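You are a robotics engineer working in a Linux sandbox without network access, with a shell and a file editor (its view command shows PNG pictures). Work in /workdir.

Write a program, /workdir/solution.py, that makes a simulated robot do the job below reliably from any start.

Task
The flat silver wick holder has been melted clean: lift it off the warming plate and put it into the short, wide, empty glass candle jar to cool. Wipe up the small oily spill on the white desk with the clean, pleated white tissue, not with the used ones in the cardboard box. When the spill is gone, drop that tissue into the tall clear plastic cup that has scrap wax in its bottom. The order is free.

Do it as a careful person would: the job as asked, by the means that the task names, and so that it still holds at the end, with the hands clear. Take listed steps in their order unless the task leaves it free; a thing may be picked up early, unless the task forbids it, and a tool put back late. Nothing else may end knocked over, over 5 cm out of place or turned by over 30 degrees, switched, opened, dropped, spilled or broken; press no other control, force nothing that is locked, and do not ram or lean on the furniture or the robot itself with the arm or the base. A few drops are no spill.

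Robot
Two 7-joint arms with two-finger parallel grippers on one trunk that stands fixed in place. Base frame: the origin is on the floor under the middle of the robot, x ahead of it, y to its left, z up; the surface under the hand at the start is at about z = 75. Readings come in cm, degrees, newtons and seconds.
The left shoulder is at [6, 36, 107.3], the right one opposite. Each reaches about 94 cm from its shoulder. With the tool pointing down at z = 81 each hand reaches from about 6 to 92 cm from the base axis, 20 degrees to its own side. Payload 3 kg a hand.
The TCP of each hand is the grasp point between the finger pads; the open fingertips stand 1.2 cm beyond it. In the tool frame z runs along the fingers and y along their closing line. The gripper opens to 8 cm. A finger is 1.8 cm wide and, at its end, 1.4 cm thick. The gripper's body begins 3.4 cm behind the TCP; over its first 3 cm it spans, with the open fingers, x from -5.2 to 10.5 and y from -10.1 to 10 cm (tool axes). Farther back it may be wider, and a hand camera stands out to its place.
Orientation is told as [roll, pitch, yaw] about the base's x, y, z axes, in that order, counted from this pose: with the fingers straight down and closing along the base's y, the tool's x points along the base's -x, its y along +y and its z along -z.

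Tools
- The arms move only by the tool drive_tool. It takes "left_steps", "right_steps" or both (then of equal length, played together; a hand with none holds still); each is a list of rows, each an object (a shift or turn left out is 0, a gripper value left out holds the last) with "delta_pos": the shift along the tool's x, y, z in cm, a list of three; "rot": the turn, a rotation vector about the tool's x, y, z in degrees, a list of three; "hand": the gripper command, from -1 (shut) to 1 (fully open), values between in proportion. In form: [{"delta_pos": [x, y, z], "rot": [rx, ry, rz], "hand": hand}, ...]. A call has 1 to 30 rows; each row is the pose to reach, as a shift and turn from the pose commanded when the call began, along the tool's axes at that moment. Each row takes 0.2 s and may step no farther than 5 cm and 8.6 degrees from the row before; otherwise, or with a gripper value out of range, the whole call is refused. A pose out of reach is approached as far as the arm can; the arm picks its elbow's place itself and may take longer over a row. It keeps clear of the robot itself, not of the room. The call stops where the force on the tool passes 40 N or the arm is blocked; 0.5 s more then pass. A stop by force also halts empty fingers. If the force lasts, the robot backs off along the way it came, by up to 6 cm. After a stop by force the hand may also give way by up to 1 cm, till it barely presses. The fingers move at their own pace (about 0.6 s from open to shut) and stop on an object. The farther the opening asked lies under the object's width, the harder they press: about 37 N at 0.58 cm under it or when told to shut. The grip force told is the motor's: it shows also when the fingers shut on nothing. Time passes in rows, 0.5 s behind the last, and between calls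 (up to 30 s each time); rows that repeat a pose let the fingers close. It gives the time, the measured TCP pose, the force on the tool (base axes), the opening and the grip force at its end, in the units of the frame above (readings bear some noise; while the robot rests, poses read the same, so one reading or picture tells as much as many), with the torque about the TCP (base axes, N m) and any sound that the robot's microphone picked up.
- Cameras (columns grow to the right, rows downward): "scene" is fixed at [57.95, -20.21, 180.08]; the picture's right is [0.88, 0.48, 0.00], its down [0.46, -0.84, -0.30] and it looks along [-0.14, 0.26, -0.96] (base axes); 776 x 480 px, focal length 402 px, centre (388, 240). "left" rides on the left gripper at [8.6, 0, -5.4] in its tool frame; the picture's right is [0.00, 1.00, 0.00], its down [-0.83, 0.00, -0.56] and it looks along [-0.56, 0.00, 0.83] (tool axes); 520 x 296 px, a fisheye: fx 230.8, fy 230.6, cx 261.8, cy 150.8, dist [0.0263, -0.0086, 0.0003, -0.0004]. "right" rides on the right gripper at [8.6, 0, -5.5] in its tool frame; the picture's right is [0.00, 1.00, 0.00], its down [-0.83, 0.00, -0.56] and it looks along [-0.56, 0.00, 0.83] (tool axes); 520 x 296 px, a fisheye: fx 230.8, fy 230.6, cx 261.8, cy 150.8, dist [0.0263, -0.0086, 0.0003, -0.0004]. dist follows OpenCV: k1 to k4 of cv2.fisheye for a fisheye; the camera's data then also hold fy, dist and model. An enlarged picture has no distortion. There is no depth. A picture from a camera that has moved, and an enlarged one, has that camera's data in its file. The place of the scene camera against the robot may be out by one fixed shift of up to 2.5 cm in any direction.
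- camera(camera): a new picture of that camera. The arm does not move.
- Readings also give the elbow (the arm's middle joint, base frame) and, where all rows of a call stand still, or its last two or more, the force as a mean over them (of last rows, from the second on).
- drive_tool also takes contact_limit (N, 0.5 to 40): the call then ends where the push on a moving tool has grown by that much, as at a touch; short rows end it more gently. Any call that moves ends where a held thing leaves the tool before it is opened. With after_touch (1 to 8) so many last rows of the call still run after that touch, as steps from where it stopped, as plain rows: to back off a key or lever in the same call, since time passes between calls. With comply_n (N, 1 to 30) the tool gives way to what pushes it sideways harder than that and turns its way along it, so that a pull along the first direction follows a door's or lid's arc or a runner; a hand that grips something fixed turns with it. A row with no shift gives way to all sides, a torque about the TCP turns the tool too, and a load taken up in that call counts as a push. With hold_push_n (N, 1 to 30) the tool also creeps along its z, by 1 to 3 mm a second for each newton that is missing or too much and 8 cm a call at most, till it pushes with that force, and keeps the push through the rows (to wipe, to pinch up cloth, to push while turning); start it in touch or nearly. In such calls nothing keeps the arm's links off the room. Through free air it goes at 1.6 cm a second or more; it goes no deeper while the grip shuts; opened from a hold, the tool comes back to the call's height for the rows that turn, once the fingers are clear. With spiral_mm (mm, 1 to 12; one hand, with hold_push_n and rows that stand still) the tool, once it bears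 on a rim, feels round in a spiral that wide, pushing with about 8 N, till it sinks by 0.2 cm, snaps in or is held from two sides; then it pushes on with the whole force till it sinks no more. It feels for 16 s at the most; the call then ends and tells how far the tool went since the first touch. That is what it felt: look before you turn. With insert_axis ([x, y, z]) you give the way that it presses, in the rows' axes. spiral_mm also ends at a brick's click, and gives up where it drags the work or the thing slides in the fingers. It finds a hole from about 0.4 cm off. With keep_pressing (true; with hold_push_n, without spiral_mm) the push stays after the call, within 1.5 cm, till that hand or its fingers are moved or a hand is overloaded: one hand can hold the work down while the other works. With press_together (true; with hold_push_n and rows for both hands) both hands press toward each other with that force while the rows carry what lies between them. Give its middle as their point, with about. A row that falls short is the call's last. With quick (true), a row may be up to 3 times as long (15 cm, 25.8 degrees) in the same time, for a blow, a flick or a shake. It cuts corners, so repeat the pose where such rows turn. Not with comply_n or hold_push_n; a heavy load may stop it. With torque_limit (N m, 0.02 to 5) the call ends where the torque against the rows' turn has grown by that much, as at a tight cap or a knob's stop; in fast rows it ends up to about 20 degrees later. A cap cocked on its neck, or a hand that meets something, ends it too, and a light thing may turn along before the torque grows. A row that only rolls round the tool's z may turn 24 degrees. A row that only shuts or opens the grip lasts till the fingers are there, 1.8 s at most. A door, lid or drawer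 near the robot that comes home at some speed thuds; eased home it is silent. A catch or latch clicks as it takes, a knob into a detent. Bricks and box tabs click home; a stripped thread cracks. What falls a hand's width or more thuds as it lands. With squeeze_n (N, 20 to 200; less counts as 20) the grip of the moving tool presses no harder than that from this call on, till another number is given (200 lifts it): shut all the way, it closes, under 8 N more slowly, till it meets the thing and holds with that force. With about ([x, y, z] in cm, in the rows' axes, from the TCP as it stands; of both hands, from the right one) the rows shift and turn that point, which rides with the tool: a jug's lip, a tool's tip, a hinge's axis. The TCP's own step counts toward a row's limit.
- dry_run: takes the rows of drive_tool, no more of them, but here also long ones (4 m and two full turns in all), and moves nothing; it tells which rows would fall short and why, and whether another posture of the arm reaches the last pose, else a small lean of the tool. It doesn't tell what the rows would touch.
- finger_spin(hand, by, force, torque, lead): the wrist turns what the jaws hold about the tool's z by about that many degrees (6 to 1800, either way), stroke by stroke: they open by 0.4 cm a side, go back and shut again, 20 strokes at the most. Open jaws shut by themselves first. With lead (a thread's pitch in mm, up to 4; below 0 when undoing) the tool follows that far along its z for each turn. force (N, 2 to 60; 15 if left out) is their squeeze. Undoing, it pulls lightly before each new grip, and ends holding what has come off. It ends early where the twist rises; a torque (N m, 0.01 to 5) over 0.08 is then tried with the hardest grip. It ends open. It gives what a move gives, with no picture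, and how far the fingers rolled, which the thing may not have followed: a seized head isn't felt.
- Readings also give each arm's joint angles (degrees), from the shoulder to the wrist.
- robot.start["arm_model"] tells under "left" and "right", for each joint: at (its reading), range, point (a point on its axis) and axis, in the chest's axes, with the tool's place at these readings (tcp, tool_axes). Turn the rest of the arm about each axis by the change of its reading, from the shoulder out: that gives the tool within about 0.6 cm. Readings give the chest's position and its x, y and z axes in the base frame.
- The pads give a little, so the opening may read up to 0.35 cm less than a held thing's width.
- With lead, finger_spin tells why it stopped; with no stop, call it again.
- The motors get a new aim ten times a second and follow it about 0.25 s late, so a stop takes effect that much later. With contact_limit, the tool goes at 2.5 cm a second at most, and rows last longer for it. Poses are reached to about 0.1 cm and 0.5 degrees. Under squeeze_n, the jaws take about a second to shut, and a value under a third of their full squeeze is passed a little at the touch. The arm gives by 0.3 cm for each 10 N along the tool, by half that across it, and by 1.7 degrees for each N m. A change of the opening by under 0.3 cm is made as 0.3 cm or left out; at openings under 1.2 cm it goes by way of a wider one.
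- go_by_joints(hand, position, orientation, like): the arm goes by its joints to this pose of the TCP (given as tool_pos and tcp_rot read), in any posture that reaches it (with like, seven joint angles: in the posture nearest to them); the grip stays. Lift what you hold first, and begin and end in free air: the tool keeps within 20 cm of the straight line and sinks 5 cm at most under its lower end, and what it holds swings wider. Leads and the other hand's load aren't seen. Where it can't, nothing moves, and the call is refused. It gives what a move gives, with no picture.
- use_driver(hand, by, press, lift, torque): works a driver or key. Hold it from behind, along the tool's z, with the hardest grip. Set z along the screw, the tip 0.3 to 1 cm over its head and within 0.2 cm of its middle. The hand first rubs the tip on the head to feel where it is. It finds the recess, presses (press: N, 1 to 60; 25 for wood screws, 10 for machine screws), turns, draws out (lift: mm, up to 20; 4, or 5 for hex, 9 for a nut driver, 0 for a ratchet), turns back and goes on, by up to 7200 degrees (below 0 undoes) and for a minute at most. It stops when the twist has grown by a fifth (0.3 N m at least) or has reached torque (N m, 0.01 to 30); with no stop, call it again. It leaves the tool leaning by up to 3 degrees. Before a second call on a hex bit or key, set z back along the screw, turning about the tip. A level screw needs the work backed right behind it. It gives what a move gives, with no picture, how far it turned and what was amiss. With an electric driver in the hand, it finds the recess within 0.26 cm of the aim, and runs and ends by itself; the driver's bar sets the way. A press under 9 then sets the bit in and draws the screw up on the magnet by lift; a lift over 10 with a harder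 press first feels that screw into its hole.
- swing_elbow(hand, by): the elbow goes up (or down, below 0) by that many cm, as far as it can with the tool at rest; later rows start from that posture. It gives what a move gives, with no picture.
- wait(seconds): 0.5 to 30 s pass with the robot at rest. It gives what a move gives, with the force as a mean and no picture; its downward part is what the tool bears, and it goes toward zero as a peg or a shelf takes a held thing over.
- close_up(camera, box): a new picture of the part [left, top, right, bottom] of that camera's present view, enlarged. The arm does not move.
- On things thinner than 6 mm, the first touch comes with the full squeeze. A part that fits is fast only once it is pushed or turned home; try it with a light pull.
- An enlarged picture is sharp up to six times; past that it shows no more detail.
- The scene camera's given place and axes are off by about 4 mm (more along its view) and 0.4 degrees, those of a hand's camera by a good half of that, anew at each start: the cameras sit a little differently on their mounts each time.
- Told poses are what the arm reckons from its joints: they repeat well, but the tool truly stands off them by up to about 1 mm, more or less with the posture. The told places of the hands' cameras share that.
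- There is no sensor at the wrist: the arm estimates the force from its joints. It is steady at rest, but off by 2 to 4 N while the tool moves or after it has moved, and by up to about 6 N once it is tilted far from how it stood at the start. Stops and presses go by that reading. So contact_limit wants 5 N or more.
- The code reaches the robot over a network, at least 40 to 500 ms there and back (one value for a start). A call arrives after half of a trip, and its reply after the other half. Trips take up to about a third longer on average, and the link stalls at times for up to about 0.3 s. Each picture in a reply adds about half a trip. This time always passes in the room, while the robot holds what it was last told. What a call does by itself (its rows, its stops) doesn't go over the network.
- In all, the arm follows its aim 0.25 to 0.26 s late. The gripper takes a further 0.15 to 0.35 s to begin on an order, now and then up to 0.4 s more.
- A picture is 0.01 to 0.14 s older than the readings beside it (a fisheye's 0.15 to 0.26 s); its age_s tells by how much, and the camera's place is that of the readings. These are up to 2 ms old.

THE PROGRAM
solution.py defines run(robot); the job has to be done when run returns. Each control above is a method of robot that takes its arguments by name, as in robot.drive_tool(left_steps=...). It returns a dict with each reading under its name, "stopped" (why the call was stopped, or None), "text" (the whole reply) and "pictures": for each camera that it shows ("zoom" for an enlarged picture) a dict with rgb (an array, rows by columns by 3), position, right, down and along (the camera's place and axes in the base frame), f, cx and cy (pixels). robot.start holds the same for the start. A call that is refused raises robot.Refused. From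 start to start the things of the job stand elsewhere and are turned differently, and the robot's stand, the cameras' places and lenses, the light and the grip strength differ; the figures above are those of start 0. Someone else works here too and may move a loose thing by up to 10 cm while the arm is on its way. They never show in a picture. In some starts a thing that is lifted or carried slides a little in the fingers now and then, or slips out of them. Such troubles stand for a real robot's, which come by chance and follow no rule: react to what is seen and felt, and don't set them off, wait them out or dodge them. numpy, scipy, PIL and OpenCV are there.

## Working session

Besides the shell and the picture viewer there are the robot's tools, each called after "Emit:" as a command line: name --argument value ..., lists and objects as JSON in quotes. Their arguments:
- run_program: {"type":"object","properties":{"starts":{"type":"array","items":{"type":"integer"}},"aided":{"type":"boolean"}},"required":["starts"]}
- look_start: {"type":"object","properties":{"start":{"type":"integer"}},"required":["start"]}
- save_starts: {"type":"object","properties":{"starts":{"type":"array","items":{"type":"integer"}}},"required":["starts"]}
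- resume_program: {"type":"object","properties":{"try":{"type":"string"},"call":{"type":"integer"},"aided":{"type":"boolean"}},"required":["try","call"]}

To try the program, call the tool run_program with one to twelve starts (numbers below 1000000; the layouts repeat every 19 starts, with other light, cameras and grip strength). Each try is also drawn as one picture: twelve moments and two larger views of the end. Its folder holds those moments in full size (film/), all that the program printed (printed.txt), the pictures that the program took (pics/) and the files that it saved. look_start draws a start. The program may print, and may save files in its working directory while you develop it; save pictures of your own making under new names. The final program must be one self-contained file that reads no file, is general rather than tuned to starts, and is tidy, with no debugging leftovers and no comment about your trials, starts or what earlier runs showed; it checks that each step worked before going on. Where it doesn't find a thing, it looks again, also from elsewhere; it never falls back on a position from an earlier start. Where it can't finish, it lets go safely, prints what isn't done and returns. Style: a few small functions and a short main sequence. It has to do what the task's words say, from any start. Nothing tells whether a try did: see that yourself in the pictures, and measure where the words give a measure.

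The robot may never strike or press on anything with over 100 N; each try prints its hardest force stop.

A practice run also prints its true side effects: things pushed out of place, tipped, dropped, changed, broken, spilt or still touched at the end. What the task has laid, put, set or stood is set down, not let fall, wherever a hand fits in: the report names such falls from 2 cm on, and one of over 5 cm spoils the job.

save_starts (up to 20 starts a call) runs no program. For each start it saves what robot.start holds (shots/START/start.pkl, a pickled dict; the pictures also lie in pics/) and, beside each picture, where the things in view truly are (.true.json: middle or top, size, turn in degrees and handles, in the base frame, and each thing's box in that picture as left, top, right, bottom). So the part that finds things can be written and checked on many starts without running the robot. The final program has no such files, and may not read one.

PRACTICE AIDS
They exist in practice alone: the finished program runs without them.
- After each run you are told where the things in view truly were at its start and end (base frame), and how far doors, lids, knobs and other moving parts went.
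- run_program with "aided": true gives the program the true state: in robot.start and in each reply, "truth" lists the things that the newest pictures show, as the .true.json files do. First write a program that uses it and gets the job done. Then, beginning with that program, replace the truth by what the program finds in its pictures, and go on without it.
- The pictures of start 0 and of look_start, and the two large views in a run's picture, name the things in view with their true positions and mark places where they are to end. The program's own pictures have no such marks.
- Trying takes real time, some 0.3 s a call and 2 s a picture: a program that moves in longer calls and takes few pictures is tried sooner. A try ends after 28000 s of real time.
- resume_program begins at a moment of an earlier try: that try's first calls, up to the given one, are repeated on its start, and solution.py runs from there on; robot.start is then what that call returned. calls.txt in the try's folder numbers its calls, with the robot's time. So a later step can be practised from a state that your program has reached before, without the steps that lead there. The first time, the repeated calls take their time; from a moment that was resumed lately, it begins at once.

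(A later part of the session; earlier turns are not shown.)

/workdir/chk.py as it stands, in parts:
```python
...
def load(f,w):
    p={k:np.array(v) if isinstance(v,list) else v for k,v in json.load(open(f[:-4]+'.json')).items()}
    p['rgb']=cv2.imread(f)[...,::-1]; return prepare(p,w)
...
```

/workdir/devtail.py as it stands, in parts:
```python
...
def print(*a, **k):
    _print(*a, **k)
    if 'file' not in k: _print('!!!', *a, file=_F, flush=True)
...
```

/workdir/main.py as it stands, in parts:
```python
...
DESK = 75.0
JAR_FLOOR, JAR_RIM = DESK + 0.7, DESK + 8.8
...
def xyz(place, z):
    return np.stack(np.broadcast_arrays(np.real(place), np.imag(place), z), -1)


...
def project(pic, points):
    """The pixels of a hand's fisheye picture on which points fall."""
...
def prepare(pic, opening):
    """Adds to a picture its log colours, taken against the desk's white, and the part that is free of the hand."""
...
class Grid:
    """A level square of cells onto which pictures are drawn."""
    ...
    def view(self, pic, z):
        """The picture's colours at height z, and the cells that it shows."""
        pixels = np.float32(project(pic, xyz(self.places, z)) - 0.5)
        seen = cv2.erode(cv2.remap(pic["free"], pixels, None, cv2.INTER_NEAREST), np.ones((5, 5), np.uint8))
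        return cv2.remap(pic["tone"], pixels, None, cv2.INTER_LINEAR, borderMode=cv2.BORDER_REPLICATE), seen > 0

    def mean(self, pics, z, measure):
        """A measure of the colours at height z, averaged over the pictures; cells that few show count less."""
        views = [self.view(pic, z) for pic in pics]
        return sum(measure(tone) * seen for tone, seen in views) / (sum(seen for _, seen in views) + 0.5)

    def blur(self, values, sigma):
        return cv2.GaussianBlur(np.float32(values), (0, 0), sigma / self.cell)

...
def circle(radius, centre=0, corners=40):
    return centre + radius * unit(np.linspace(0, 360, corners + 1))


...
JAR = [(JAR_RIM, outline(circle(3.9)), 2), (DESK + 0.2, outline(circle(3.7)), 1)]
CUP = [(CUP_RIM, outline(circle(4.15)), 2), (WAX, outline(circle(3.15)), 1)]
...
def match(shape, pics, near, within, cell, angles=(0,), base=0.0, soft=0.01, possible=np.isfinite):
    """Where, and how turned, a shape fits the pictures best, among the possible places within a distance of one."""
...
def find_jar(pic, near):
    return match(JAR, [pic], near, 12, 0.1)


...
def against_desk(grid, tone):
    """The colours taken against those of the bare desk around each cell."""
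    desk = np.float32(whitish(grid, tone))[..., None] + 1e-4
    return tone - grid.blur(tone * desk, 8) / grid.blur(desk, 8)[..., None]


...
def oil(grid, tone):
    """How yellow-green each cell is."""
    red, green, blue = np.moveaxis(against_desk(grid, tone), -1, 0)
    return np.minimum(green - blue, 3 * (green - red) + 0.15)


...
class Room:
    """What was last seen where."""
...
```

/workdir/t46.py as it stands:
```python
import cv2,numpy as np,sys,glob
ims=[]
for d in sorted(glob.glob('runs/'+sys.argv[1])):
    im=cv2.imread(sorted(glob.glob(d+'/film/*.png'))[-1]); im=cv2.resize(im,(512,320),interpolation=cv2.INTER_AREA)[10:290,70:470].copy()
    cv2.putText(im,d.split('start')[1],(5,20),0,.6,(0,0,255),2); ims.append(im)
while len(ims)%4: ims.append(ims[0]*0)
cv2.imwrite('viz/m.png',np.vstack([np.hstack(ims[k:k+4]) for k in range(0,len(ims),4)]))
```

```bash
cd /workdir && cat > t49.py <<'E'
import glob,numpy as np,cv2,pickle
from main import *
from chk import load
d='runs/030_start2025'
F=[f for f in sorted(glob.glob(d+'/pics/*.png')) if '/000_' not in f]
room=Room([load(f,8) for f in F[:8]],None); print(room.spill, room.tissue.place, room.cup.place)
for f in F[8:]:
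    if 'right' in f: print(f[-13:], load(f,.2)['position'].round(1))
R=pickle.load(open('spills.pkl','rb')); g=Grid(0,10,.1)
for dd,k,t,s,raw in R:
    if dd=='030_start2025':
        a=g.blur(oil(g,t),.15); print(k,a[np.abs(g.places)<3].max(), s[np.abs(g.places)<3].mean())
E
python3 t49.py; cat runs/030_start2025/printed.txt
```

```text
Found(place=np.complex128(47.3-16.599999999999998j), angle=0, score=np.float32(0.14587596), z=75.0) (64.25-11.75j) (88.5-27.75j)
108_right.png [ 28.4 -27.4 106.2]
114_right.png [ 64.2 -11.7 107.1]
118_right.png [ 57.  -17.5  95.5]
122_right.png [ 56.  -17.5  87.6]
144_right.png [ 47.  -16.8 103. ]
159_right.png [ 45.8 -18.4 103. ]
163_right.png [ 45.6 -18.4 103. ]
168_right.png [ 88.3 -27.8 108. ]
189_right.png [ 79.  -30.6 104. ]
193_right.png [ 78.8 -30.6  97. ]
196_right.png [ 78.8 -30.8  92. ]
215_right.png [ 88.2 -28.  108. ]
0 0.116780765 1.0
1 0.010284037 1.0
2 0.0027935011 1.0
```

```bash
cd /workdir && python3 - <<'E'
s=open('main.py').read()
s=s.replace('''    """How yellow-green each cell is."""
    red, green, blue = np.moveaxis(against_desk(grid, tone), -1, 0)
    return np.minimum(green - blue, 3 * (green - red) + 0.15)
''','''    """How yellow-green each cell is; glare, which is brighter than the desk, does not count."""
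    red, green, blue = np.moveaxis(against_desk(grid, tone), -1, 0)
    return np.min([green - blue, 3 * (green - red) + 0.15, 0.03 - blue], axis=0)
''')
open('main.py','w').write(s)
E
cat > t50.py <<'E'
import pickle,glob,numpy as np,main,main_v6
from main import *
R=pickle.load(open('spills.pkl','rb')); g=Grid(0,10,.1); D=np.abs(g.places); out={0:[],1:[]}
for d,k,t,s,raw in R:
    r=[]
    for f in (main_v6.oil,main.oil):
        a=g.blur(f(g,t),.15); a-=np.median(a[s]); r+=[a[s&(D<6)].max(),(a[s&(D<6)]>.05).sum()]
    out[min(k,1)].append(r)
for k,v in out.items(): v=np.array(v); print(k,'min',v.min(0).round(3),'max',v.max(0).round(3))
# remnants in dev logs: cell counts old against new
pairs=[]
for d in sorted(glob.glob('runs/0[12][15-9]_start*')):
    try: L=pickle.load(open(d+'/log.pkl','rb'))
    except Exception: continue
    if not L or not isinstance(L[0],dict) or 'tissue' not in L[0]['truth']: continue
    near=complex(*L[0]['truth']['tissue']['centre'][:2])+(-16.6-4.6j); gg=Grid(near,8,.1); DD=np.abs(gg.places-near)
    for e in L:
        if e['chain'].endswith('spill_gone/look') and .06<e['width']<1:
            t,s=gg.view(prepare(e['pic'],e['width']),DESK); r=[]
            for f in (main_v6.oil,main.oil):
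                a=gg.blur(f(gg,t),.15); a-=np.median(a[s]); r.append(int((a[s&(DD<4)]>.05).sum()))
            if max(r): pairs.append(tuple(r))
print(sorted(pairs))
E
python3 t50.py; ls t3[5-8].py; sed -n 1,30p t38.py
```

```text
0 min [1.20e-01 3.07e+02 1.21e-01 3.11e+02] max [2.030e-01 1.612e+03 2.040e-01 1.616e+03]
1 min [0.004 0.    0.005 0.   ] max [0.03  0.    0.044 0.   ]
[(4, 4), (29, 29), (75, 76), (147, 152), (173, 173), (189, 195), (197, 200), (212, 219), (220, 243), (234, 245), (242, 244), (252, 275), (339, 340), (345, 358), (352, 355), (431, 441), (443, 455), (452, 457), (456, 478), (465, 487), (466, 468), (496, 508), (701, 703), (721, 722), (727, 754), (744, 746), (757, 771), (825, 834), (894, 909), (959, 954), (981, 987), (1020, 1021), (1051, 1064), (1157, 1163), (1213, 1214), (1215, 1220), (1238, 1243), (1250, 1256), (1275, 1276), (1301, 1302), (1332, 1333), (1347, 1352), (1358, 1364), (1413, 1441)]
t35.py
t36.py
t37.py
t38.py
import pickle,numpy as np,cv2,os
from multiprocessing import Pool
from main import *
cv2.setNumThreads(1)
S=pickle.load(open('surv2.pkl','rb'))
def tr(T,n): return complex(*T[n]['centre'][:2])
def one(i):
    name,P,T,pos=S[i]; pics=[prepare(*p) for p in P]; o=[]; room=Room(pics,None); pl=tr(T,'warming plate')
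    t=tr(T,'empty candle jar'); a=room.jar
    b=match(JAR,[without(pic, [solid(room.cup, circle(4.3), CUP_RIM)]) for pic in pics],WORK_CENTRE,WORK_HALF,.25,possible=lambda p:room.on_desk(p)&(np.abs(p-t)>6))
    o.append((a.score,b.score,b.place-pl,0,abs(a.place-t)))
    on=room.on_desk
    t=tr(T,'tissue'); room.on_desk=lambda p:on(p)&(np.abs(p-t)>9); a=room.tissue; b=find_tissue(pics,WORK_CENTRE,WORK_HALF,room,True)
    o.append((a.score,b.score,b.place-pl,0,abs(a.place-t)))
    t=pl-21.8-38j; room.on_desk=lambda p:on(p)&(np.abs(p-t)>6); a=room.spill; b=find_spill(pics,room)
    o.append((a.score,b.score,b.place-pl,0,abs(a.place-t)))
    return name,o
if __name__=='__main__':
    with Pool(2) as p: R=p.map(one,[i for i in range(len(S)) if S[i][0][:3] not in ('027','028')])
    for k,n in enumerate(('jar','tissue','spill')):
        a=np.array([r[1][k][:2] for r in R]); print(n,'true',a[:,0].min().round(2),a[:,0].max().round(2),'false',a[:,1].min().round(2),a[:,1].max().round(2),'err',max(r[1][k][4] for r in R).round(1))
        for name,o in sorted(R,key=lambda r:-r[1][k][1]/r[1][k][0])[:4]: print('   ',name,f'{o[k][0]:.2f} {o[k][1]:.2f} at plate+{o[k][2]:.0f}')
```

```bash
cd /workdir && sed -i 's/3 \* (green - red) + 0.15, 0.03 - blue\], axis=0)/3 * (green - red) + 0.15, (0.03 - blue).clip(0)], axis=0)/' main.py && python3 t50.py | cut -c1-400 && python3 t38.py | tail -5
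```

```text
0 min [1.20e-01 3.07e+02 1.20e-01 3.07e+02] max [2.030e-01 1.612e+03 2.030e-01 1.613e+03]
1 min [0.004 0.    0.005 0.   ] max [0.03 0.   0.03 0.  ]
[(4, 4), (29, 29), (75, 76), (147, 148), (173, 173), (189, 189), (197, 197), (212, 210), (220, 222), (234, 234), (242, 242), (252, 257), (339, 339), (345, 346), (352, 350), (431, 430), (443, 443), (452, 453), (456, 456), (465, 464), (466, 467), (496, 496), (701, 701), (721, 722), (727, 728), (744, 743), (757, 757), (825, 827), (894, 894), (959, 950), (981, 980), (1020, 1018), (1051, 1052), (1157, 
spill true 0.12 0.15 false 0.0 0.05 err 1.9
    015_start43 0.15 0.05 at plate+42+32j
    029_start2017 0.15 0.02 at plate+41+32j
    024_start41 0.15 0.02 at plate+23+8j
    029_start2015 0.15 0.02 at plate+23+8j
```

```bash
cd /workdir && awk 'length>120' main.py; cp main.py solution.py; cp main.py main_v7.py; python3 -m py_compile solution.py; md5sum solution.py
```

```text
4e4b548a28cfd67732ee49f7d2c55100  solution.py
```

Emit:
run_program --starts '[2063,2064,2065,2066,2067,2068,2069,2070,2071,2072]' --aided false

```text
start 2063: the program ran to its end; ended at 235 s after 178 calls; force stops 0; side effects: none; picture: runs/047_start2063/film.png
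truly, at the start (base frame, cm): waxy wick holder middle [71.0, 15.7, 86.6], turned -58.0 degrees; empty candle jar middle [36.1, -0.3, 79.4], turned 53.0 degrees; tissue middle [63.9, -12.7, 75.5], its own corners [[56.7, -11.7, 75.0], [62.5, -19.8, 75.2], [71.1, -13.8, 75.4], [65.1, -5.5, 75.0]], 85% lying open; plastic cup middle [88.5, -28.3, 82.5], turned -124.0 degrees; front box flap middle [92.1, 3.1, 97.4], turned to 181.1 degrees (shut 0.0, open 200.0); warming plate switch middle [71.8, 5.5, 80.6], turned to -0.0 degrees (shut 0.0, open 24.0); warming plate dial middle [60.2, 17.5, 79.5], turned to 0.0 degrees (shut 0.0, open 210.0); warming plate middle [69.1, 20.1, 80.6], turned -82.0 degrees; used tissue middle [97.8, 2.9, 95.9], its own corners [[95.9, 3.3, 98.5], [96.5, 1.3, 97.9], [101.2, -0.5, 94.3], [97.9, 7.4, 95.4]], 90% lying open
truly, at the end (base frame, cm): waxy wick holder middle [35.8, 0.0, 80.3], turned -47.0 degrees; empty candle jar middle [36.3, -0.4, 79.4], turned 54.0 degrees; tissue middle [88.2, -29.1, 78.5], its own corners [[87.9, -26.1, 78.6], [88.5, -30.9, 78.9], [90.9, -30.0, 79.6], [89.5, -28.5, 77.4]], 14% lying open; plastic cup middle [88.5, -28.3, 82.5], turned -124.0 degrees; heat gun switch middle [65.8, 54.0, 80.3], turned to -0.0 degrees (shut 0.0, open 24.0); heat gun cord middle [69.9, 75.1, 94.7]; heat gun middle [65.0, 50.2, 77.4], turned -103.0 degrees
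truly, parts that move: front box flap turns from 0 (shut) to 200 (open) degrees: 181.1 at the start, 181.1 to 181.1 on the way, 181.1 at the end; warming plate switch turns from 0 (shut) to 24 (open) degrees: -0 at the start, -0 to -0 on the way, -0 at the end; warming plate dial turns from 0 (shut) to 210 (open) degrees: 0 at the start, 0 to 0 on the way, 0 at the end; heat gun switch turns from 0 (shut) to 24 (open) degrees: -0 at the start, -0 to -0 on the way, -0 at the end; left box flap turns from 0 (shut) to 200 (open) degrees: 158.1 at the start, 158.1 to 158.1 on the way, 158.1 at the end; right box flap turns from 0 (shut) to 200 (open) degrees: 136.1 at the start, 136.1 to 136.1 on the way, 136.1 at the end; tare key slides from 0 (shut) to 2 (open) mm: -0 at the start, -0 to -0 on the way, -0 at the end

start 2064: the program ran to its end; ended at 273 s after 191 calls; force stops 0; side effects: none; picture: runs/047_start2064/film.png
truly, at the start (base frame, cm): waxy wick holder middle [68.7, 26.9, 86.6], turned 8.0 degrees; empty candle jar middle [38.3, -5.0, 79.4], turned -48.0 degrees; tissue middle [63.9, -12.7, 75.5], its own corners [[56.7, -11.7, 75.0], [62.5, -19.8, 75.2], [71.1, -13.8, 75.4], [65.1, -5.5, 75.0]], 85% lying open; plastic cup middle [88.7, -25.7, 82.5], turned -110.0 degrees; warming plate dial middle [60.2, 17.5, 79.5], turned to 0.0 degrees (shut 0.0, open 210.0); warming plate middle [69.1, 20.1, 80.6], turned -82.0 degrees; front box flap middle [92.1, 3.1, 97.4], turned to 181.1 degrees (shut 0.0, open 200.0); warming plate switch middle [71.8, 5.5, 80.6], turned to -0.0 degrees (shut 0.0, open 24.0)
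truly, at the end (base frame, cm): waxy wick holder middle [38.8, -4.9, 80.3], turned 14.0 degrees; empty candle jar middle [38.2, -5.1, 79.4], turned -49.0 degrees; tissue middle [89.5, -25.8, 78.3], its own corners [[90.9, -26.7, 77.4], [88.2, -27.7, 78.9], [90.9, -27.3, 77.7], [90.5, -23.6, 78.5]], 15% lying open; plastic cup middle [88.7, -25.7, 82.5], turned -110.0 degrees; heat gun switch middle [65.8, 54.0, 80.3], turned to -0.0 degrees (shut 0.0, open 24.0); heat gun cord middle [69.9, 75.1, 94.7]; heat gun middle [65.0, 50.2, 77.4], turned -103.0 degrees
truly, parts that move: warming plate dial turns from 0 (shut) to 210 (open) degrees: 0 at the start, 0 to 0 on the way, 0 at the end; front box flap turns from 0 (shut) to 200 (open) degrees: 181.1 at the start, 181.1 to 181.1 on the way, 181.1 at the end; warming plate switch turns from 0 (shut) to 24 (open) degrees: -0 at the start, -0 to -0 on the way, -0 at the end; heat gun switch turns from 0 (shut) to 24 (open) degrees: -0 at the start, -0 to -0 on the way, -0 at the end; right box flap turns from 0 (shut) to 200 (open) degrees: 136.1 at the start, 136.1 to 136.1 on the way, 136.1 at the end; left box flap turns from 0 (shut) to 200 (open) degrees: 158.1 at the start, 158.1 to 158.1 on the way, 158.1 at the end; tare key slides from 0 (shut) to 2 (open) mm: -0 at the start, -0 to -0 on the way, -0 at the end

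start 2065: the program ran to its end; ended at 258 s after 155 calls; force stops 0; side effects: none; picture: runs/047_start2065/film.png
truly, at the start (base frame, cm): waxy wick holder middle [69.4, 15.1, 86.6], turned 155.0 degrees; empty candle jar middle [42.1, 2.5, 79.4], turned 55.0 degrees; tissue middle [63.9, -12.7, 75.5], its own corners [[56.7, -11.7, 75.0], [62.5, -19.8, 75.2], [71.1, -13.8, 75.4], [65.1, -5.5, 75.0]], 85% lying open; plastic cup middle [80.8, -24.9, 82.5], turned -16.0 degrees; warming plate dial middle [60.2, 17.5, 79.5], turned to 0.0 degrees (shut 0.0, open 210.0); warming plate middle [69.1, 20.1, 80.6], turned -82.0 degrees; warming plate switch middle [71.8, 5.6, 80.6], turned to -0.0 degrees (shut 0.0, open 24.0)
truly, at the end (base frame, cm): waxy wick holder middle [42.0, 2.8, 80.3], turned 146.0 degrees; empty candle jar middle [42.6, 2.5, 79.4], turned 56.0 degrees; tissue middle [79.2, -26.3, 83.5], its own corners [[78.2, -23.7, 86.0], [80.2, -28.3, 85.8], [82.2, -27.8, 82.9], [78.1, -25.0, 80.4]], 10% lying open; plastic cup middle [80.8, -24.9, 82.5], turned -16.0 degrees; heat gun switch middle [65.8, 54.1, 80.3], turned to -0.0 degrees (shut 0.0, open 24.0); heat gun cord middle [69.8, 75.1, 94.7]; heat gun middle [65.0, 50.2, 77.4], turned -103.0 degrees
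truly, parts that move: warming plate dial turns from 0 (shut) to 210 (open) degrees: 0 at the start, 0 to 0 on the way, 0 at the end; warming plate switch turns from 0 (shut) to 24 (open) degrees: -0 at the start, -0 to -0 on the way, -0 at the end; front box flap turns from 0 (shut) to 200 (open) degrees: 181.1 at the start, 181.1 to 181.1 on the way, 181.1 at the end; heat gun switch turns from 0 (shut) to 24 (open) degrees: -0 at the start, -0 to -0 on the way, -0 at the end; tare key slides from 0 (shut) to 2 (open) mm: -0 at the start, -0 to -0 on the way, -0 at the end; left box flap turns from 0 (shut) to 200 (open) degrees: 158.1 at the start, 158.1 to 158.1 on the way, 158.1 at the end; right box flap turns from 0 (shut) to 200 (open) degrees: 136.1 at the start, 136.1 to 136.1 on the way, 136.1 at the end

start 2066: the program ran to its end; ended at 259 s after 147 calls; force stops 0; side effects: none; picture: runs/047_start2066/film.png
truly, at the start (base frame, cm): waxy wick holder middle [67.8, 23.2, 86.6], turned -167.0 degrees; empty candle jar middle [49.1, 30.0, 79.4], turned 28.0 degrees; tissue middle [63.9, -12.7, 75.5], its own corners [[56.7, -11.7, 75.0], [62.5, -19.8, 75.2], [71.1, -13.8, 75.4], [65.1, -5.5, 75.0]], 85% lying open; plastic cup middle [77.3, -16.9, 82.5], turned -178.0 degrees; warming plate dial middle [60.2, 17.5, 79.5], turned to 0.0 degrees (shut 0.0, open 210.0); warming plate middle [69.1, 20.1, 80.6], turned -82.0 degrees; front box flap middle [92.1, 3.1, 97.4], turned to 181.1 degrees (shut 0.0, open 200.0)
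truly, at the end (base frame, cm): waxy wick holder middle [49.3, 30.2, 80.3], turned -166.0 degrees; empty candle jar middle [48.8, 30.0, 79.4], turned 29.0 degrees; tissue middle [76.8, -17.1, 78.5], its own corners [[74.3, -16.7, 80.0], [74.8, -18.5, 79.7], [79.3, -19.1, 78.7], [76.5, -14.7, 77.6]], 19% lying open; plastic cup middle [77.3, -16.9, 82.5], turned -178.0 degrees; heat gun switch middle [65.8, 54.0, 80.3], turned to -0.0 degrees (shut 0.0, open 24.0); heat gun cord middle [69.9, 75.1, 94.7]; heat gun middle [65.0, 50.2, 77.4], turned -103.0 degrees
truly, parts that move: warming plate dial turns from 0 (shut) to 210 (open) degrees: 0 at the start, 0 to 0 on the way, 0 at the end; front box flap turns from 0 (shut) to 200 (open) degrees: 181.1 at the start, 181.1 to 181.1 on the way, 181.1 at the end; warming plate switch turns from 0 (shut) to 24 (open) degrees: -0 at the start, -0 to -0 on the way, -0 at the end; heat gun switch turns from 0 (shut) to 24 (open) degrees: -0 at the start, -0 to -0 on the way, -0 at the end; right box flap turns from 0 (shut) to 200 (open) degrees: 136.1 at the start, 136.1 to 136.1 on the way, 136.1 at the end; left box flap turns from 0 (shut) to 200 (open) degrees: 158.1 at the start, 158.1 to 158.1 on the way, 158.1 at the end; tare key slides from 0 (shut) to 2 (open) mm: -0 at the start, -0 to -0 on the way, -0 at the end

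start 2067: the program ran to its end; ended at 325 s after 171 calls; force stops 0; side effects: none; picture: runs/047_start2067/film.png
truly, at the start (base frame, cm): waxy wick holder middle [62.3, 17.9, 86.6], turned 71.0 degrees; empty candle jar middle [41.6, 24.4, 79.4], turned -45.0 degrees; tissue middle [58.9, -12.7, 75.5], its own corners [[51.7, -11.7, 75.0], [57.5, -19.8, 75.2], [66.1, -13.8, 75.4], [60.1, -5.5, 75.0]], 85% lying open; plastic cup middle [78.1, -20.8, 82.5], turned 107.0 degrees; warming plate middle [64.1, 20.1, 80.6], turned -82.0 degrees; warming plate dial middle [55.2, 17.5, 79.5], turned to 0.0 degrees (shut 0.0, open 210.0); front box flap middle [87.1, 3.1, 97.4], turned to 181.1 degrees (shut 0.0, open 200.0); right box flap middle [100.5, -10.9, 100.2], turned to 136.1 degrees (shut 0.0, open 200.0)
truly, at the end (base frame, cm): waxy wick holder middle [41.7, 24.0, 80.3], turned 107.0 degrees; empty candle jar middle [41.5, 24.5, 79.4], turned -44.0 degrees; tissue middle [77.1, -20.0, 79.7], its own corners [[75.3, -19.9, 82.8], [75.5, -19.8, 79.9], [77.8, -18.0, 77.4], [76.9, -18.6, 80.4]], 13% lying open; plastic cup middle [78.1, -20.8, 82.5], turned 108.0 degrees; heat gun switch middle [60.8, 54.0, 80.3], turned to -0.0 degrees (shut 0.0, open 24.0); heat gun cord middle [64.9, 75.1, 94.7]; heat gun middle [60.0, 50.2, 77.4], turned -103.0 degrees
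truly, parts that move: warming plate dial turns from 0 (shut) to 210 (open) degrees: 0 at the start, 0 to 0 on the way, 0 at the end; front box flap turns from 0 (shut) to 200 (open) degrees: 181.1 at the start, 181.1 to 181.1 on the way, 181.1 at the end; right box flap turns from 0 (shut) to 200 (open) degrees: 136.1 at the start, 136.1 to 136.1 on the way, 136.1 at the end; warming plate switch turns from 0 (shut) to 24 (open) degrees: -0 at the start, -0 to -0 on the way, -0 at the end; heat gun switch turns from 0 (shut) to 24 (open) degrees: -0 at the start, -0 to -0 on the way, -0 at the end; tare key slides from 0 (shut) to 2 (open) mm: -0 at the start, -0 to -0 on the way, -0 at the end; left box flap turns from 0 (shut) to 200 (open) degrees: 158.1 at the start, 158.1 to 158.1 on the way, 158.1 at the end
Looking again: the holder is not in the fingers

start 2068: the program ran to its end; ended at 253 s after 148 calls; force stops 0; side effects: none; picture: runs/047_start2068/film.png
truly, at the start (base frame, cm): waxy wick holder middle [64.9, 15.2, 86.6], turned -149.0 degrees; empty candle jar middle [46.3, 14.5, 79.4], turned -81.0 degrees; tissue middle [58.9, -12.7, 75.5], its own corners [[51.7, -11.7, 75.0], [57.5, -19.8, 75.2], [66.1, -13.8, 75.4], [60.1, -5.5, 75.0]], 85% lying open; plastic cup middle [78.8, -29.2, 82.5], turned 150.0 degrees; warming plate dial middle [55.2, 17.5, 79.5], turned to 0.0 degrees (shut 0.0, open 210.0); warming plate middle [64.1, 20.1, 80.6], turned -82.0 degrees; warming plate switch middle [66.8, 5.6, 80.6], turned to -0.0 degrees (shut 0.0, open 24.0); front box flap middle [87.1, 3.1, 97.4], turned to 181.1 degrees (shut 0.0, open 200.0); used tissue middle [92.8, 2.9, 95.9], its own corners [[90.9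, 3.3, 98.5], [91.5, 1.3, 97.9], [96.2, -0.5, 94.3], [92.9, 7.5, 95.4]], 90% lying open
truly, at the end (base frame, cm): waxy wick holder middle [46.6, 14.4, 80.3], turned -44.0 degrees; empty candle jar middle [46.2, 14.7, 79.4], turned -80.0 degrees; tissue middle [77.8, -29.6, 79.1], its own corners [[76.1, -29.1, 79.0], [75.7, -29.2, 80.7], [76.9, -28.9, 77.4], [78.8, -28.2, 78.0]], 11% lying open; plastic cup middle [78.8, -29.2, 82.5], turned 150.0 degrees; heat gun switch middle [60.8, 54.1, 80.3], turned to -0.0 degrees (shut 0.0, open 24.0); heat gun cord middle [64.8, 75.1, 94.7]; heat gun middle [60.0, 50.2, 77.4], turned -103.0 degrees
truly, parts that move: warming plate dial turns from 0 (shut) to 210 (open) degrees: 0 at the start, 0 to 0 on the way, 0 at the end; warming plate switch turns from 0 (shut) to 24 (open) degrees: -0 at the start, -0 to -0 on the way, -0 at the end; front box flap turns from 0 (shut) to 200 (open) degrees: 181.1 at the start, 181.1 to 181.1 on the way, 181.1 at the end; heat gun switch turns from 0 (shut) to 24 (open) degrees: -0 at the start, -0 to -0 on the way, -0 at the end; left box flap turns from 0 (shut) to 200 (open) degrees: 158.1 at the start, 158.1 to 158.1 on the way, 158.1 at the end; right box flap turns from 0 (shut) to 200 (open) degrees: 136.1 at the start, 136.1 to 136.1 on the way, 136.1 at the end; tare key slides from 0 (shut) to 2 (open) mm: -0 at the start, -0 to -0 on the way, -0 at the end

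start 2069: the program ran to its end; ended at 304 s after 165 calls; force stops 0; side effects: none; picture: runs/047_start2069/film.png
truly, at the start (base frame, cm): waxy wick holder middle [69.8, 23.3, 86.6], turned -122.0 degrees; empty candle jar middle [37.6, 2.3, 79.4], turned 99.0 degrees; tissue middle [63.9, -12.7, 75.5], its own corners [[56.7, -11.7, 75.0], [62.5, -19.8, 75.2], [71.1, -13.8, 75.4], [65.1, -5.5, 75.0]], 85% lying open; plastic cup middle [77.1, -10.4, 82.5], turned 142.0 degrees; warming plate dial middle [60.2, 17.5, 79.5], turned to 0.0 degrees (shut 0.0, open 210.0); warming plate middle [69.1, 20.1, 80.6], turned -82.0 degrees; warming plate switch middle [71.8, 5.6, 80.6], turned to -0.0 degrees (shut 0.0, open 24.0)
truly, at the end (base frame, cm): waxy wick holder middle [37.1, 2.3, 80.3], turned -120.0 degrees; empty candle jar middle [37.4, 2.6, 79.4], turned 100.0 degrees; tissue middle [77.6, -10.8, 80.5], its own corners [[79.1, -11.7, 78.6], [76.9, -11.7, 77.4], [76.3, -13.4, 82.3], [80.0, -11.9, 83.7]], 16% lying open; plastic cup middle [77.1, -10.4, 82.5], turned 142.0 degrees; heat gun switch middle [65.8, 54.1, 80.3], turned to -0.0 degrees (shut 0.0, open 24.0); heat gun cord middle [69.8, 75.1, 94.7]; heat gun middle [65.0, 50.2, 77.4], turned -103.0 degrees
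truly, parts that move: warming plate dial turns from 0 (shut) to 210 (open) degrees: 0 at the start, 0 to 0 on the way, 0 at the end; warming plate switch turns from 0 (shut) to 24 (open) degrees: -0 at the start, -0 to -0 on the way, -0 at the end; front box flap turns from 0 (shut) to 200 (open) degrees: 181.1 at the start, 181.1 to 181.1 on the way, 181.1 at the end; heat gun switch turns from 0 (shut) to 24 (open) degrees: -0 at the start, -0 to -0 on the way, -0 at the end; left box flap turns from 0 (shut) to 200 (open) degrees: 158.1 at the start, 158.1 to 158.1 on the way, 158.1 at the end; tare key slides from 0 (shut) to 2 (open) mm: -0 at the start, -0 to -0 on the way, -0 at the end; right box flap turns from 0 (shut) to 200 (open) degrees: 136.1 at the start, 136.1 to 136.1 on the way, 136.1 at the end
Looking again: the wick holder is no longer where it was

start 2070: the program ran to its end; ended at 289 s after 147 calls; force stops 0; side effects: none; picture: runs/047_start2070/film.png
truly, at the start (base frame, cm): waxy wick holder middle [66.8, 17.7, 86.6], turned -80.0 degrees; empty candle jar middle [45.9, 27.3, 79.4], turned 45.0 degrees; tissue middle [58.9, -12.7, 75.5], its own corners [[51.7, -11.7, 75.0], [57.5, -19.8, 75.2], [66.1, -13.8, 75.4], [60.1, -5.5, 75.0]], 85% lying open; plastic cup middle [71.8, -17.4, 82.5], turned -26.0 degrees; front box flap middle [87.1, 3.1, 97.4], turned to 181.1 degrees (shut 0.0, open 200.0); warming plate middle [64.1, 20.1, 80.6], turned -82.0 degrees; left box flap middle [99.4, 19.0, 98.8], turned to 158.1 degrees (shut 0.0, open 200.0); warming plate dial middle [55.2, 17.5, 79.5], turned to 0.0 degrees (shut 0.0, open 210.0); used tissue middle [92.8, 2.9, 95.9], its own corners [[90.9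, 3.3, 98.5], [91.5, 1.3, 97.9], [96.2, -0.5, 94.3], [92.9, 7.4, 95.4]], 90% lying open; pressed bale of shredded paper middle [95.7, 8.8, 90.4], turned -88.0 degrees; gold spoon middle [97.3, 34.3, 92.6], turned -27.0 degrees
truly, at the end (base frame, cm): waxy wick holder middle [46.1, 26.9, 80.3], turned -43.0 degrees; empty candle jar middle [45.7, 27.3, 79.4], turned 45.0 degrees; tissue middle [70.8, -16.4, 80.2], its own corners [[68.3, -17.3, 85.2], [70.4, -18.9, 77.4], [73.6, -17.3, 77.4], [71.5, -15.0, 82.4]], 15% lying open; plastic cup middle [71.8, -17.4, 82.5], turned -26.0 degrees; heat gun switch middle [60.8, 54.0, 80.3], turned to -0.0 degrees (shut 0.0, open 24.0); heat gun cord middle [64.9, 75.1, 94.7]; heat gun middle [60.0, 50.2, 77.4], turned -103.0 degrees
truly, parts that move: front box flap turns from 0 (shut) to 200 (open) degrees: 181.1 at the start, 181.1 to 181.1 on the way, 181.1 at the end; left box flap turns from 0 (shut) to 200 (open) degrees: 158.1 at the start, 158.1 to 158.1 on the way, 158.1 at the end; warming plate dial turns from 0 (shut) to 210 (open) degrees: 0 at the start, 0 to 0 on the way, 0 at the end; heat gun switch turns from 0 (shut) to 24 (open) degrees: -0 at the start, -0 to -0 on the way, -0 at the end; warming plate switch turns from 0 (shut) to 24 (open) degrees: -0 at the start, -0 to -0 on the way, -0 at the end; right box flap turns from 0 (shut) to 200 (open) degrees: 136.1 at the start, 136.1 to 136.1 on the way, 136.1 at the end; tare key slides from 0 (shut) to 2 (open) mm: -0 at the start, -0 to -0 on the way, -0 at the end

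start 2071: the program ran to its end; ended at 260 s after 144 calls; force stops 0; side effects: none; picture: runs/047_start2071/film.png
truly, at the start (base frame, cm): waxy wick holder middle [68.7, 14.8, 86.5], turned -86.0 degrees; empty candle jar middle [37.4, 27.8, 79.4], turned 67.0 degrees; tissue middle [63.9, -12.7, 75.5], its own corners [[56.7, -11.7, 75.0], [62.5, -19.8, 75.2], [71.1, -13.8, 75.4], [65.1, -5.5, 75.0]], 85% lying open; plastic cup middle [63.8, -26.2, 82.5], turned -7.0 degrees; warming plate dial middle [60.2, 17.5, 79.5], turned to 0.0 degrees (shut 0.0, open 210.0)
truly, at the end (base frame, cm): waxy wick holder middle [37.4, 27.3, 80.3], turned -91.0 degrees; empty candle jar middle [37.4, 28.0, 79.4], turned 67.0 degrees; tissue middle [63.7, -26.3, 78.4], its own corners [[61.2, -24.9, 80.4], [63.6, -28.0, 78.0], [66.8, -26.6, 80.3], [61.9, -28.0, 77.4]], 14% lying open; plastic cup middle [63.8, -26.2, 82.5], turned -7.0 degrees; heat gun switch middle [65.8, 54.1, 80.3], turned to -0.0 degrees (shut 0.0, open 24.0); heat gun cord middle [69.8, 75.1, 94.7]; heat gun middle [65.0, 50.2, 77.4], turned -103.0 degrees
truly, parts that move: warming plate dial turns from 0 (shut) to 210 (open) degrees: 0 at the start, 0 to 0 on the way, 0 at the end; warming plate switch turns from 0 (shut) to 24 (open) degrees: -0 at the start, -0 to -0 on the way, -0 at the end; front box flap turns from 0 (shut) to 200 (open) degrees: 181.1 at the start, 181.1 to 181.1 on the way, 181.1 at the end; heat gun switch turns from 0 (shut) to 24 (open) degrees: -0 at the start, -0 to -0 on the way, -0 at the end; left box flap turns from 0 (shut) to 200 (open) degrees: 158.1 at the start, 158.1 to 158.1 on the way, 158.1 at the end; right box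 flap turns from 0 (shut) to 200 (open) degrees: 136.1 at the start, 136.1 to 136.1 on the way, 136.1 at the end; tare key slides from 0 (shut) to 2 (open) mm: -0 at the start, -0 to -0 on the way, -0 at the end

start 2072: the program ran to its end; ended at 260 s after 160 calls; force stops 0; side effects: none; picture: runs/047_start2072/film.png
truly, at the start (base frame, cm): waxy wick holder middle [66.0, 19.7, 86.6], turned 90.0 degrees; empty candle jar middle [31.1, 23.9, 79.4], turned -26.0 degrees; tissue middle [58.9, -12.7, 75.5], its own corners [[51.7, -11.7, 75.0], [57.5, -19.8, 75.2], [66.1, -13.8, 75.4], [60.1, -5.5, 75.0]], 85% lying open; plastic cup middle [63.5, -26.1, 82.5], turned -79.0 degrees; front box flap middle [87.1, 3.1, 97.4], turned to 181.1 degrees (shut 0.0, open 200.0); left box flap middle [99.4, 19.0, 98.8], turned to 158.1 degrees (shut 0.0, open 200.0); used tissue middle [92.8, 2.9, 95.9], its own corners [[90.9, 3.3, 98.5], [91.5, 1.3, 97.9], [96.2, -0.5, 94.3], [92.9, 7.5, 95.4]], 90% lying open; warming plate middle [64.1, 20.1, 80.6], turned -82.0 degrees; warming plate switch middle [66.8, 5.6, 80.6], turned to -0.0 degrees (shut 0.0, open 24.0); warming plate dial middle [55.2, 17.5, 79.5], turned to 0.0 degrees (shut 0.0, open 210.0); pressed bale of shredded paper middle [95.7, 8.8, 90.4], turned -88.0 degrees
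truly, at the end (base frame, cm): waxy wick holder middle [30.7, 23.5, 80.3], turned 77.0 degrees; empty candle jar middle [31.0, 24.0, 79.4], turned -26.0 degrees; tissue middle [63.3, -26.7, 78.9], its own corners [[62.9, -25.1, 79.7], [63.8, -26.9, 82.3], [65.8, -28.0, 80.2], [60.8, -27.1, 77.6]], 11% lying open; plastic cup middle [63.5, -26.1, 82.5], turned -79.0 degrees; heat gun switch middle [60.8, 54.1, 80.3], turned to -0.0 degrees (shut 0.0, open 24.0); heat gun cord middle [64.8, 75.1, 94.7]; heat gun middle [60.0, 50.2, 77.4], turned -103.0 degrees
truly, parts that move: front box flap turns from 0 (shut) to 200 (open) degrees: 181.1 at the start, 181.1 to 181.1 on the way, 181.1 at the end; left box flap turns from 0 (shut) to 200 (open) degrees: 158.1 at the start, 158.1 to 158.1 on the way, 158.1 at the end; warming plate switch turns from 0 (shut) to 24 (open) degrees: -0 at the start, -0 to -0 on the way, -0 at the end; warming plate dial turns from 0 (shut) to 210 (open) degrees: 0 at the start, 0 to 0 on the way, 0 at the end; heat gun switch turns from 0 (shut) to 24 (open) degrees: -0 at the start, -0 to -0 on the way, -0 at the end; right box flap turns from 0 (shut) to 200 (open) degrees: 136.1 at the start, 136.1 to 136.1 on the way, 136.1 at the end; tare key slides from 0 (shut) to 2 (open) mm: -0 at the start, -0 to -0 on the way, -0 at the end
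Looking again: the jar is no longer where it was
```

```bash
cd /workdir; python3 chk.py '047*'; cp viz/m.png viz/spill.png; python3 t46.py '047*'; cp viz/m.png viz/ends.png; ls runs/047_start2072/pics | grep left.png | tr '\n' ' '; grep -n "" runs/047_start2067/calls.txt | sed -n 40,52p | tr '\n' ';'
```

```text
000_left.png 003_left.png 010_left.png 017_left.png 024_left.png 034_left.png 040_left.png 045_left.png 049_left.png 061_left.png 064_left.png 071_left.png 079_left.png 083_left.png 094_left.png 40:40 67.3 s wait;41:41 67.6 s camera;42:42 75.5 s drive_tool;43:43 78.3 s drive_tool;44:44 79.3 s drive_tool;45:45 80.7 s drive_tool;46:46 82.3 s drive_tool;47:47 84.1 s wait;48:48 84.4 s dry_run;49:49 84.6 s dry_run;50:50 84.9 s dry_run;51:51 87.2 s drive_tool;52:52 88.5 s wait;
```

View /workdir/viz/spill.png

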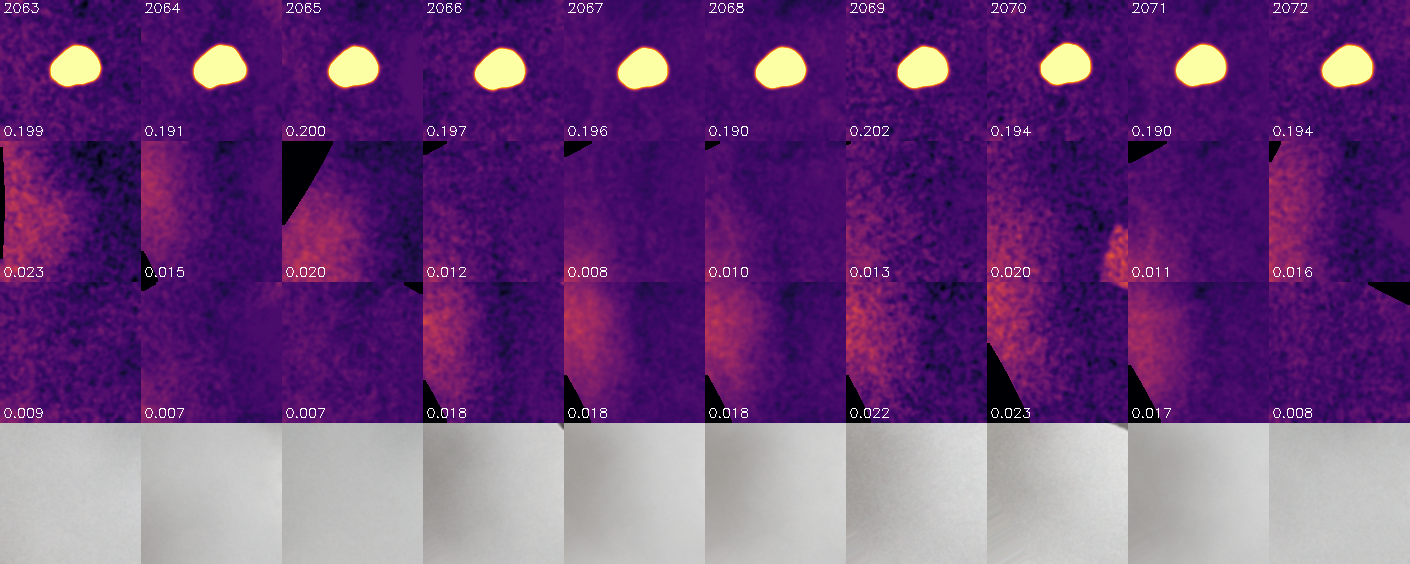

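View /workdir/viz/ends.png

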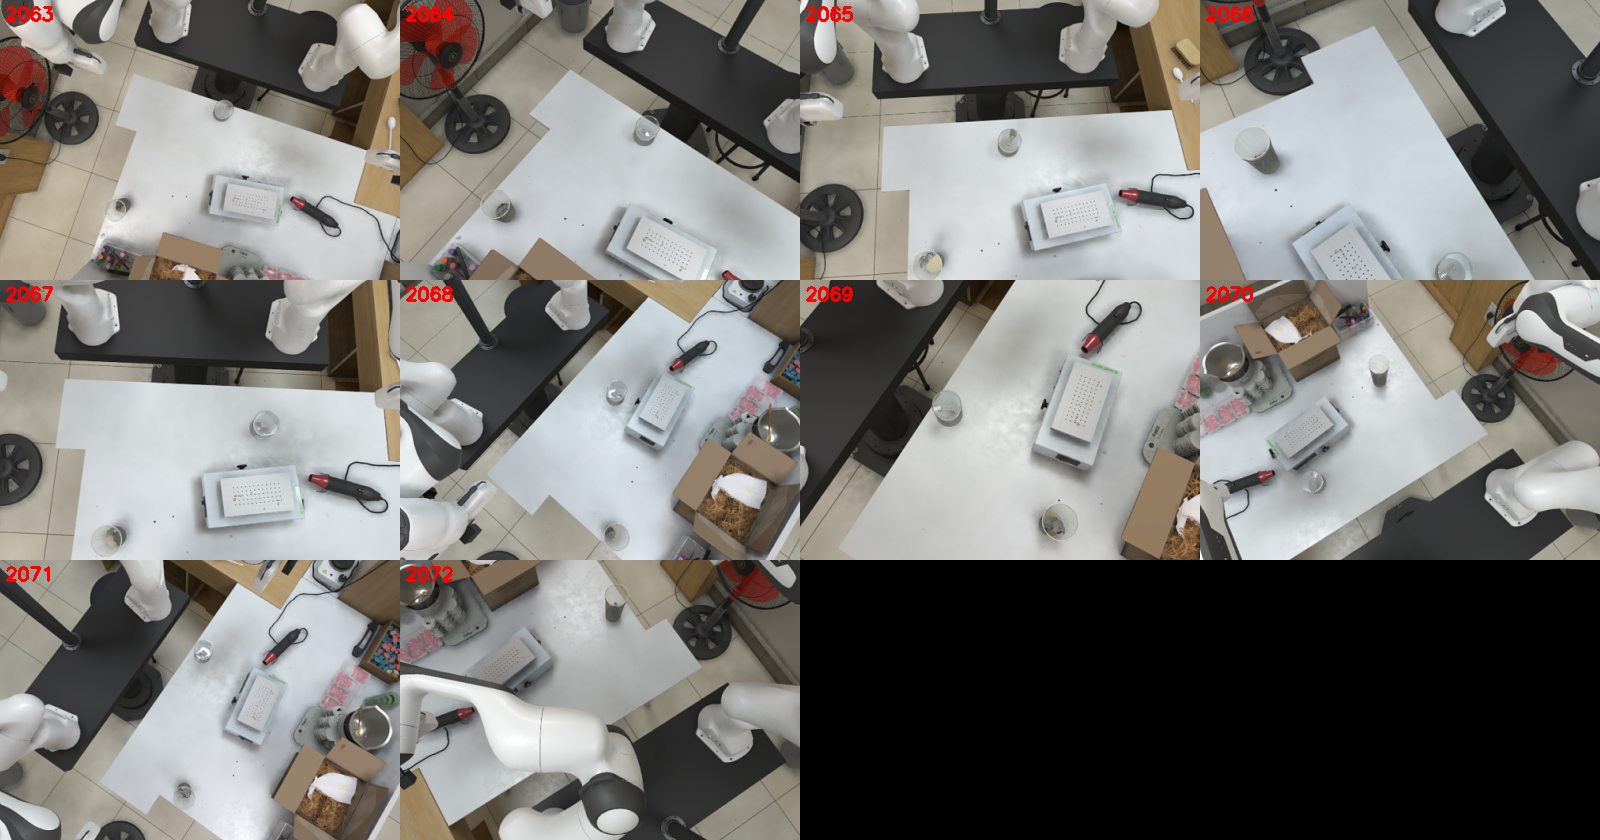

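```bash
cd /workdir && cat > t51.py <<'E'
import glob,numpy as np,cv2
from main import *
from chk import load
d='runs/047_start2072'; jar=31.1+23.9j; ims=[]
for i in (61,64,79,83):
    p=load(f'{d}/pics/{i:03d}_left.png',1.5); f=find_jar(p,jar); n=match(JAR,[p],jar,1.5,.1)
    print(i,np.round(f.place,1),round(f.score,3),'near',np.round(n.place,1),round(n.score,3), 'cup', round(match(CUP,[p],63.5-26.1j,12,.2).score,2))
    im=p['rgb'][...,::-1].copy()
    for c,col in ((jar,(0,255,0)),(f.place,(0,0,255))):
        for u in project(p,xyz(circle(3.9,c),JAR_RIM)): cv2.circle(im,tuple(np.int32(u)),1,col,-1)
    ims.append(im)
cv2.imwrite('viz/m.png',np.vstack([np.hstack(ims[:2]),np.hstack(ims[2:])]))
E
python3 t51.py
```

```text
61 (31.5+23.1j) 0.243 near (31.5+23.1j) 0.243 cup 0.22
64 (31.2+21.8j) 0.236 near (30.7+23.1j) 0.227 cup 0.25
79 (30.8+23.3j) 0.253 near (30.8+23.3j) 0.253 cup 0.21
83 (31.1+22.8j) 0.294 near (31.1+22.8j) 0.294 cup 0.24
```

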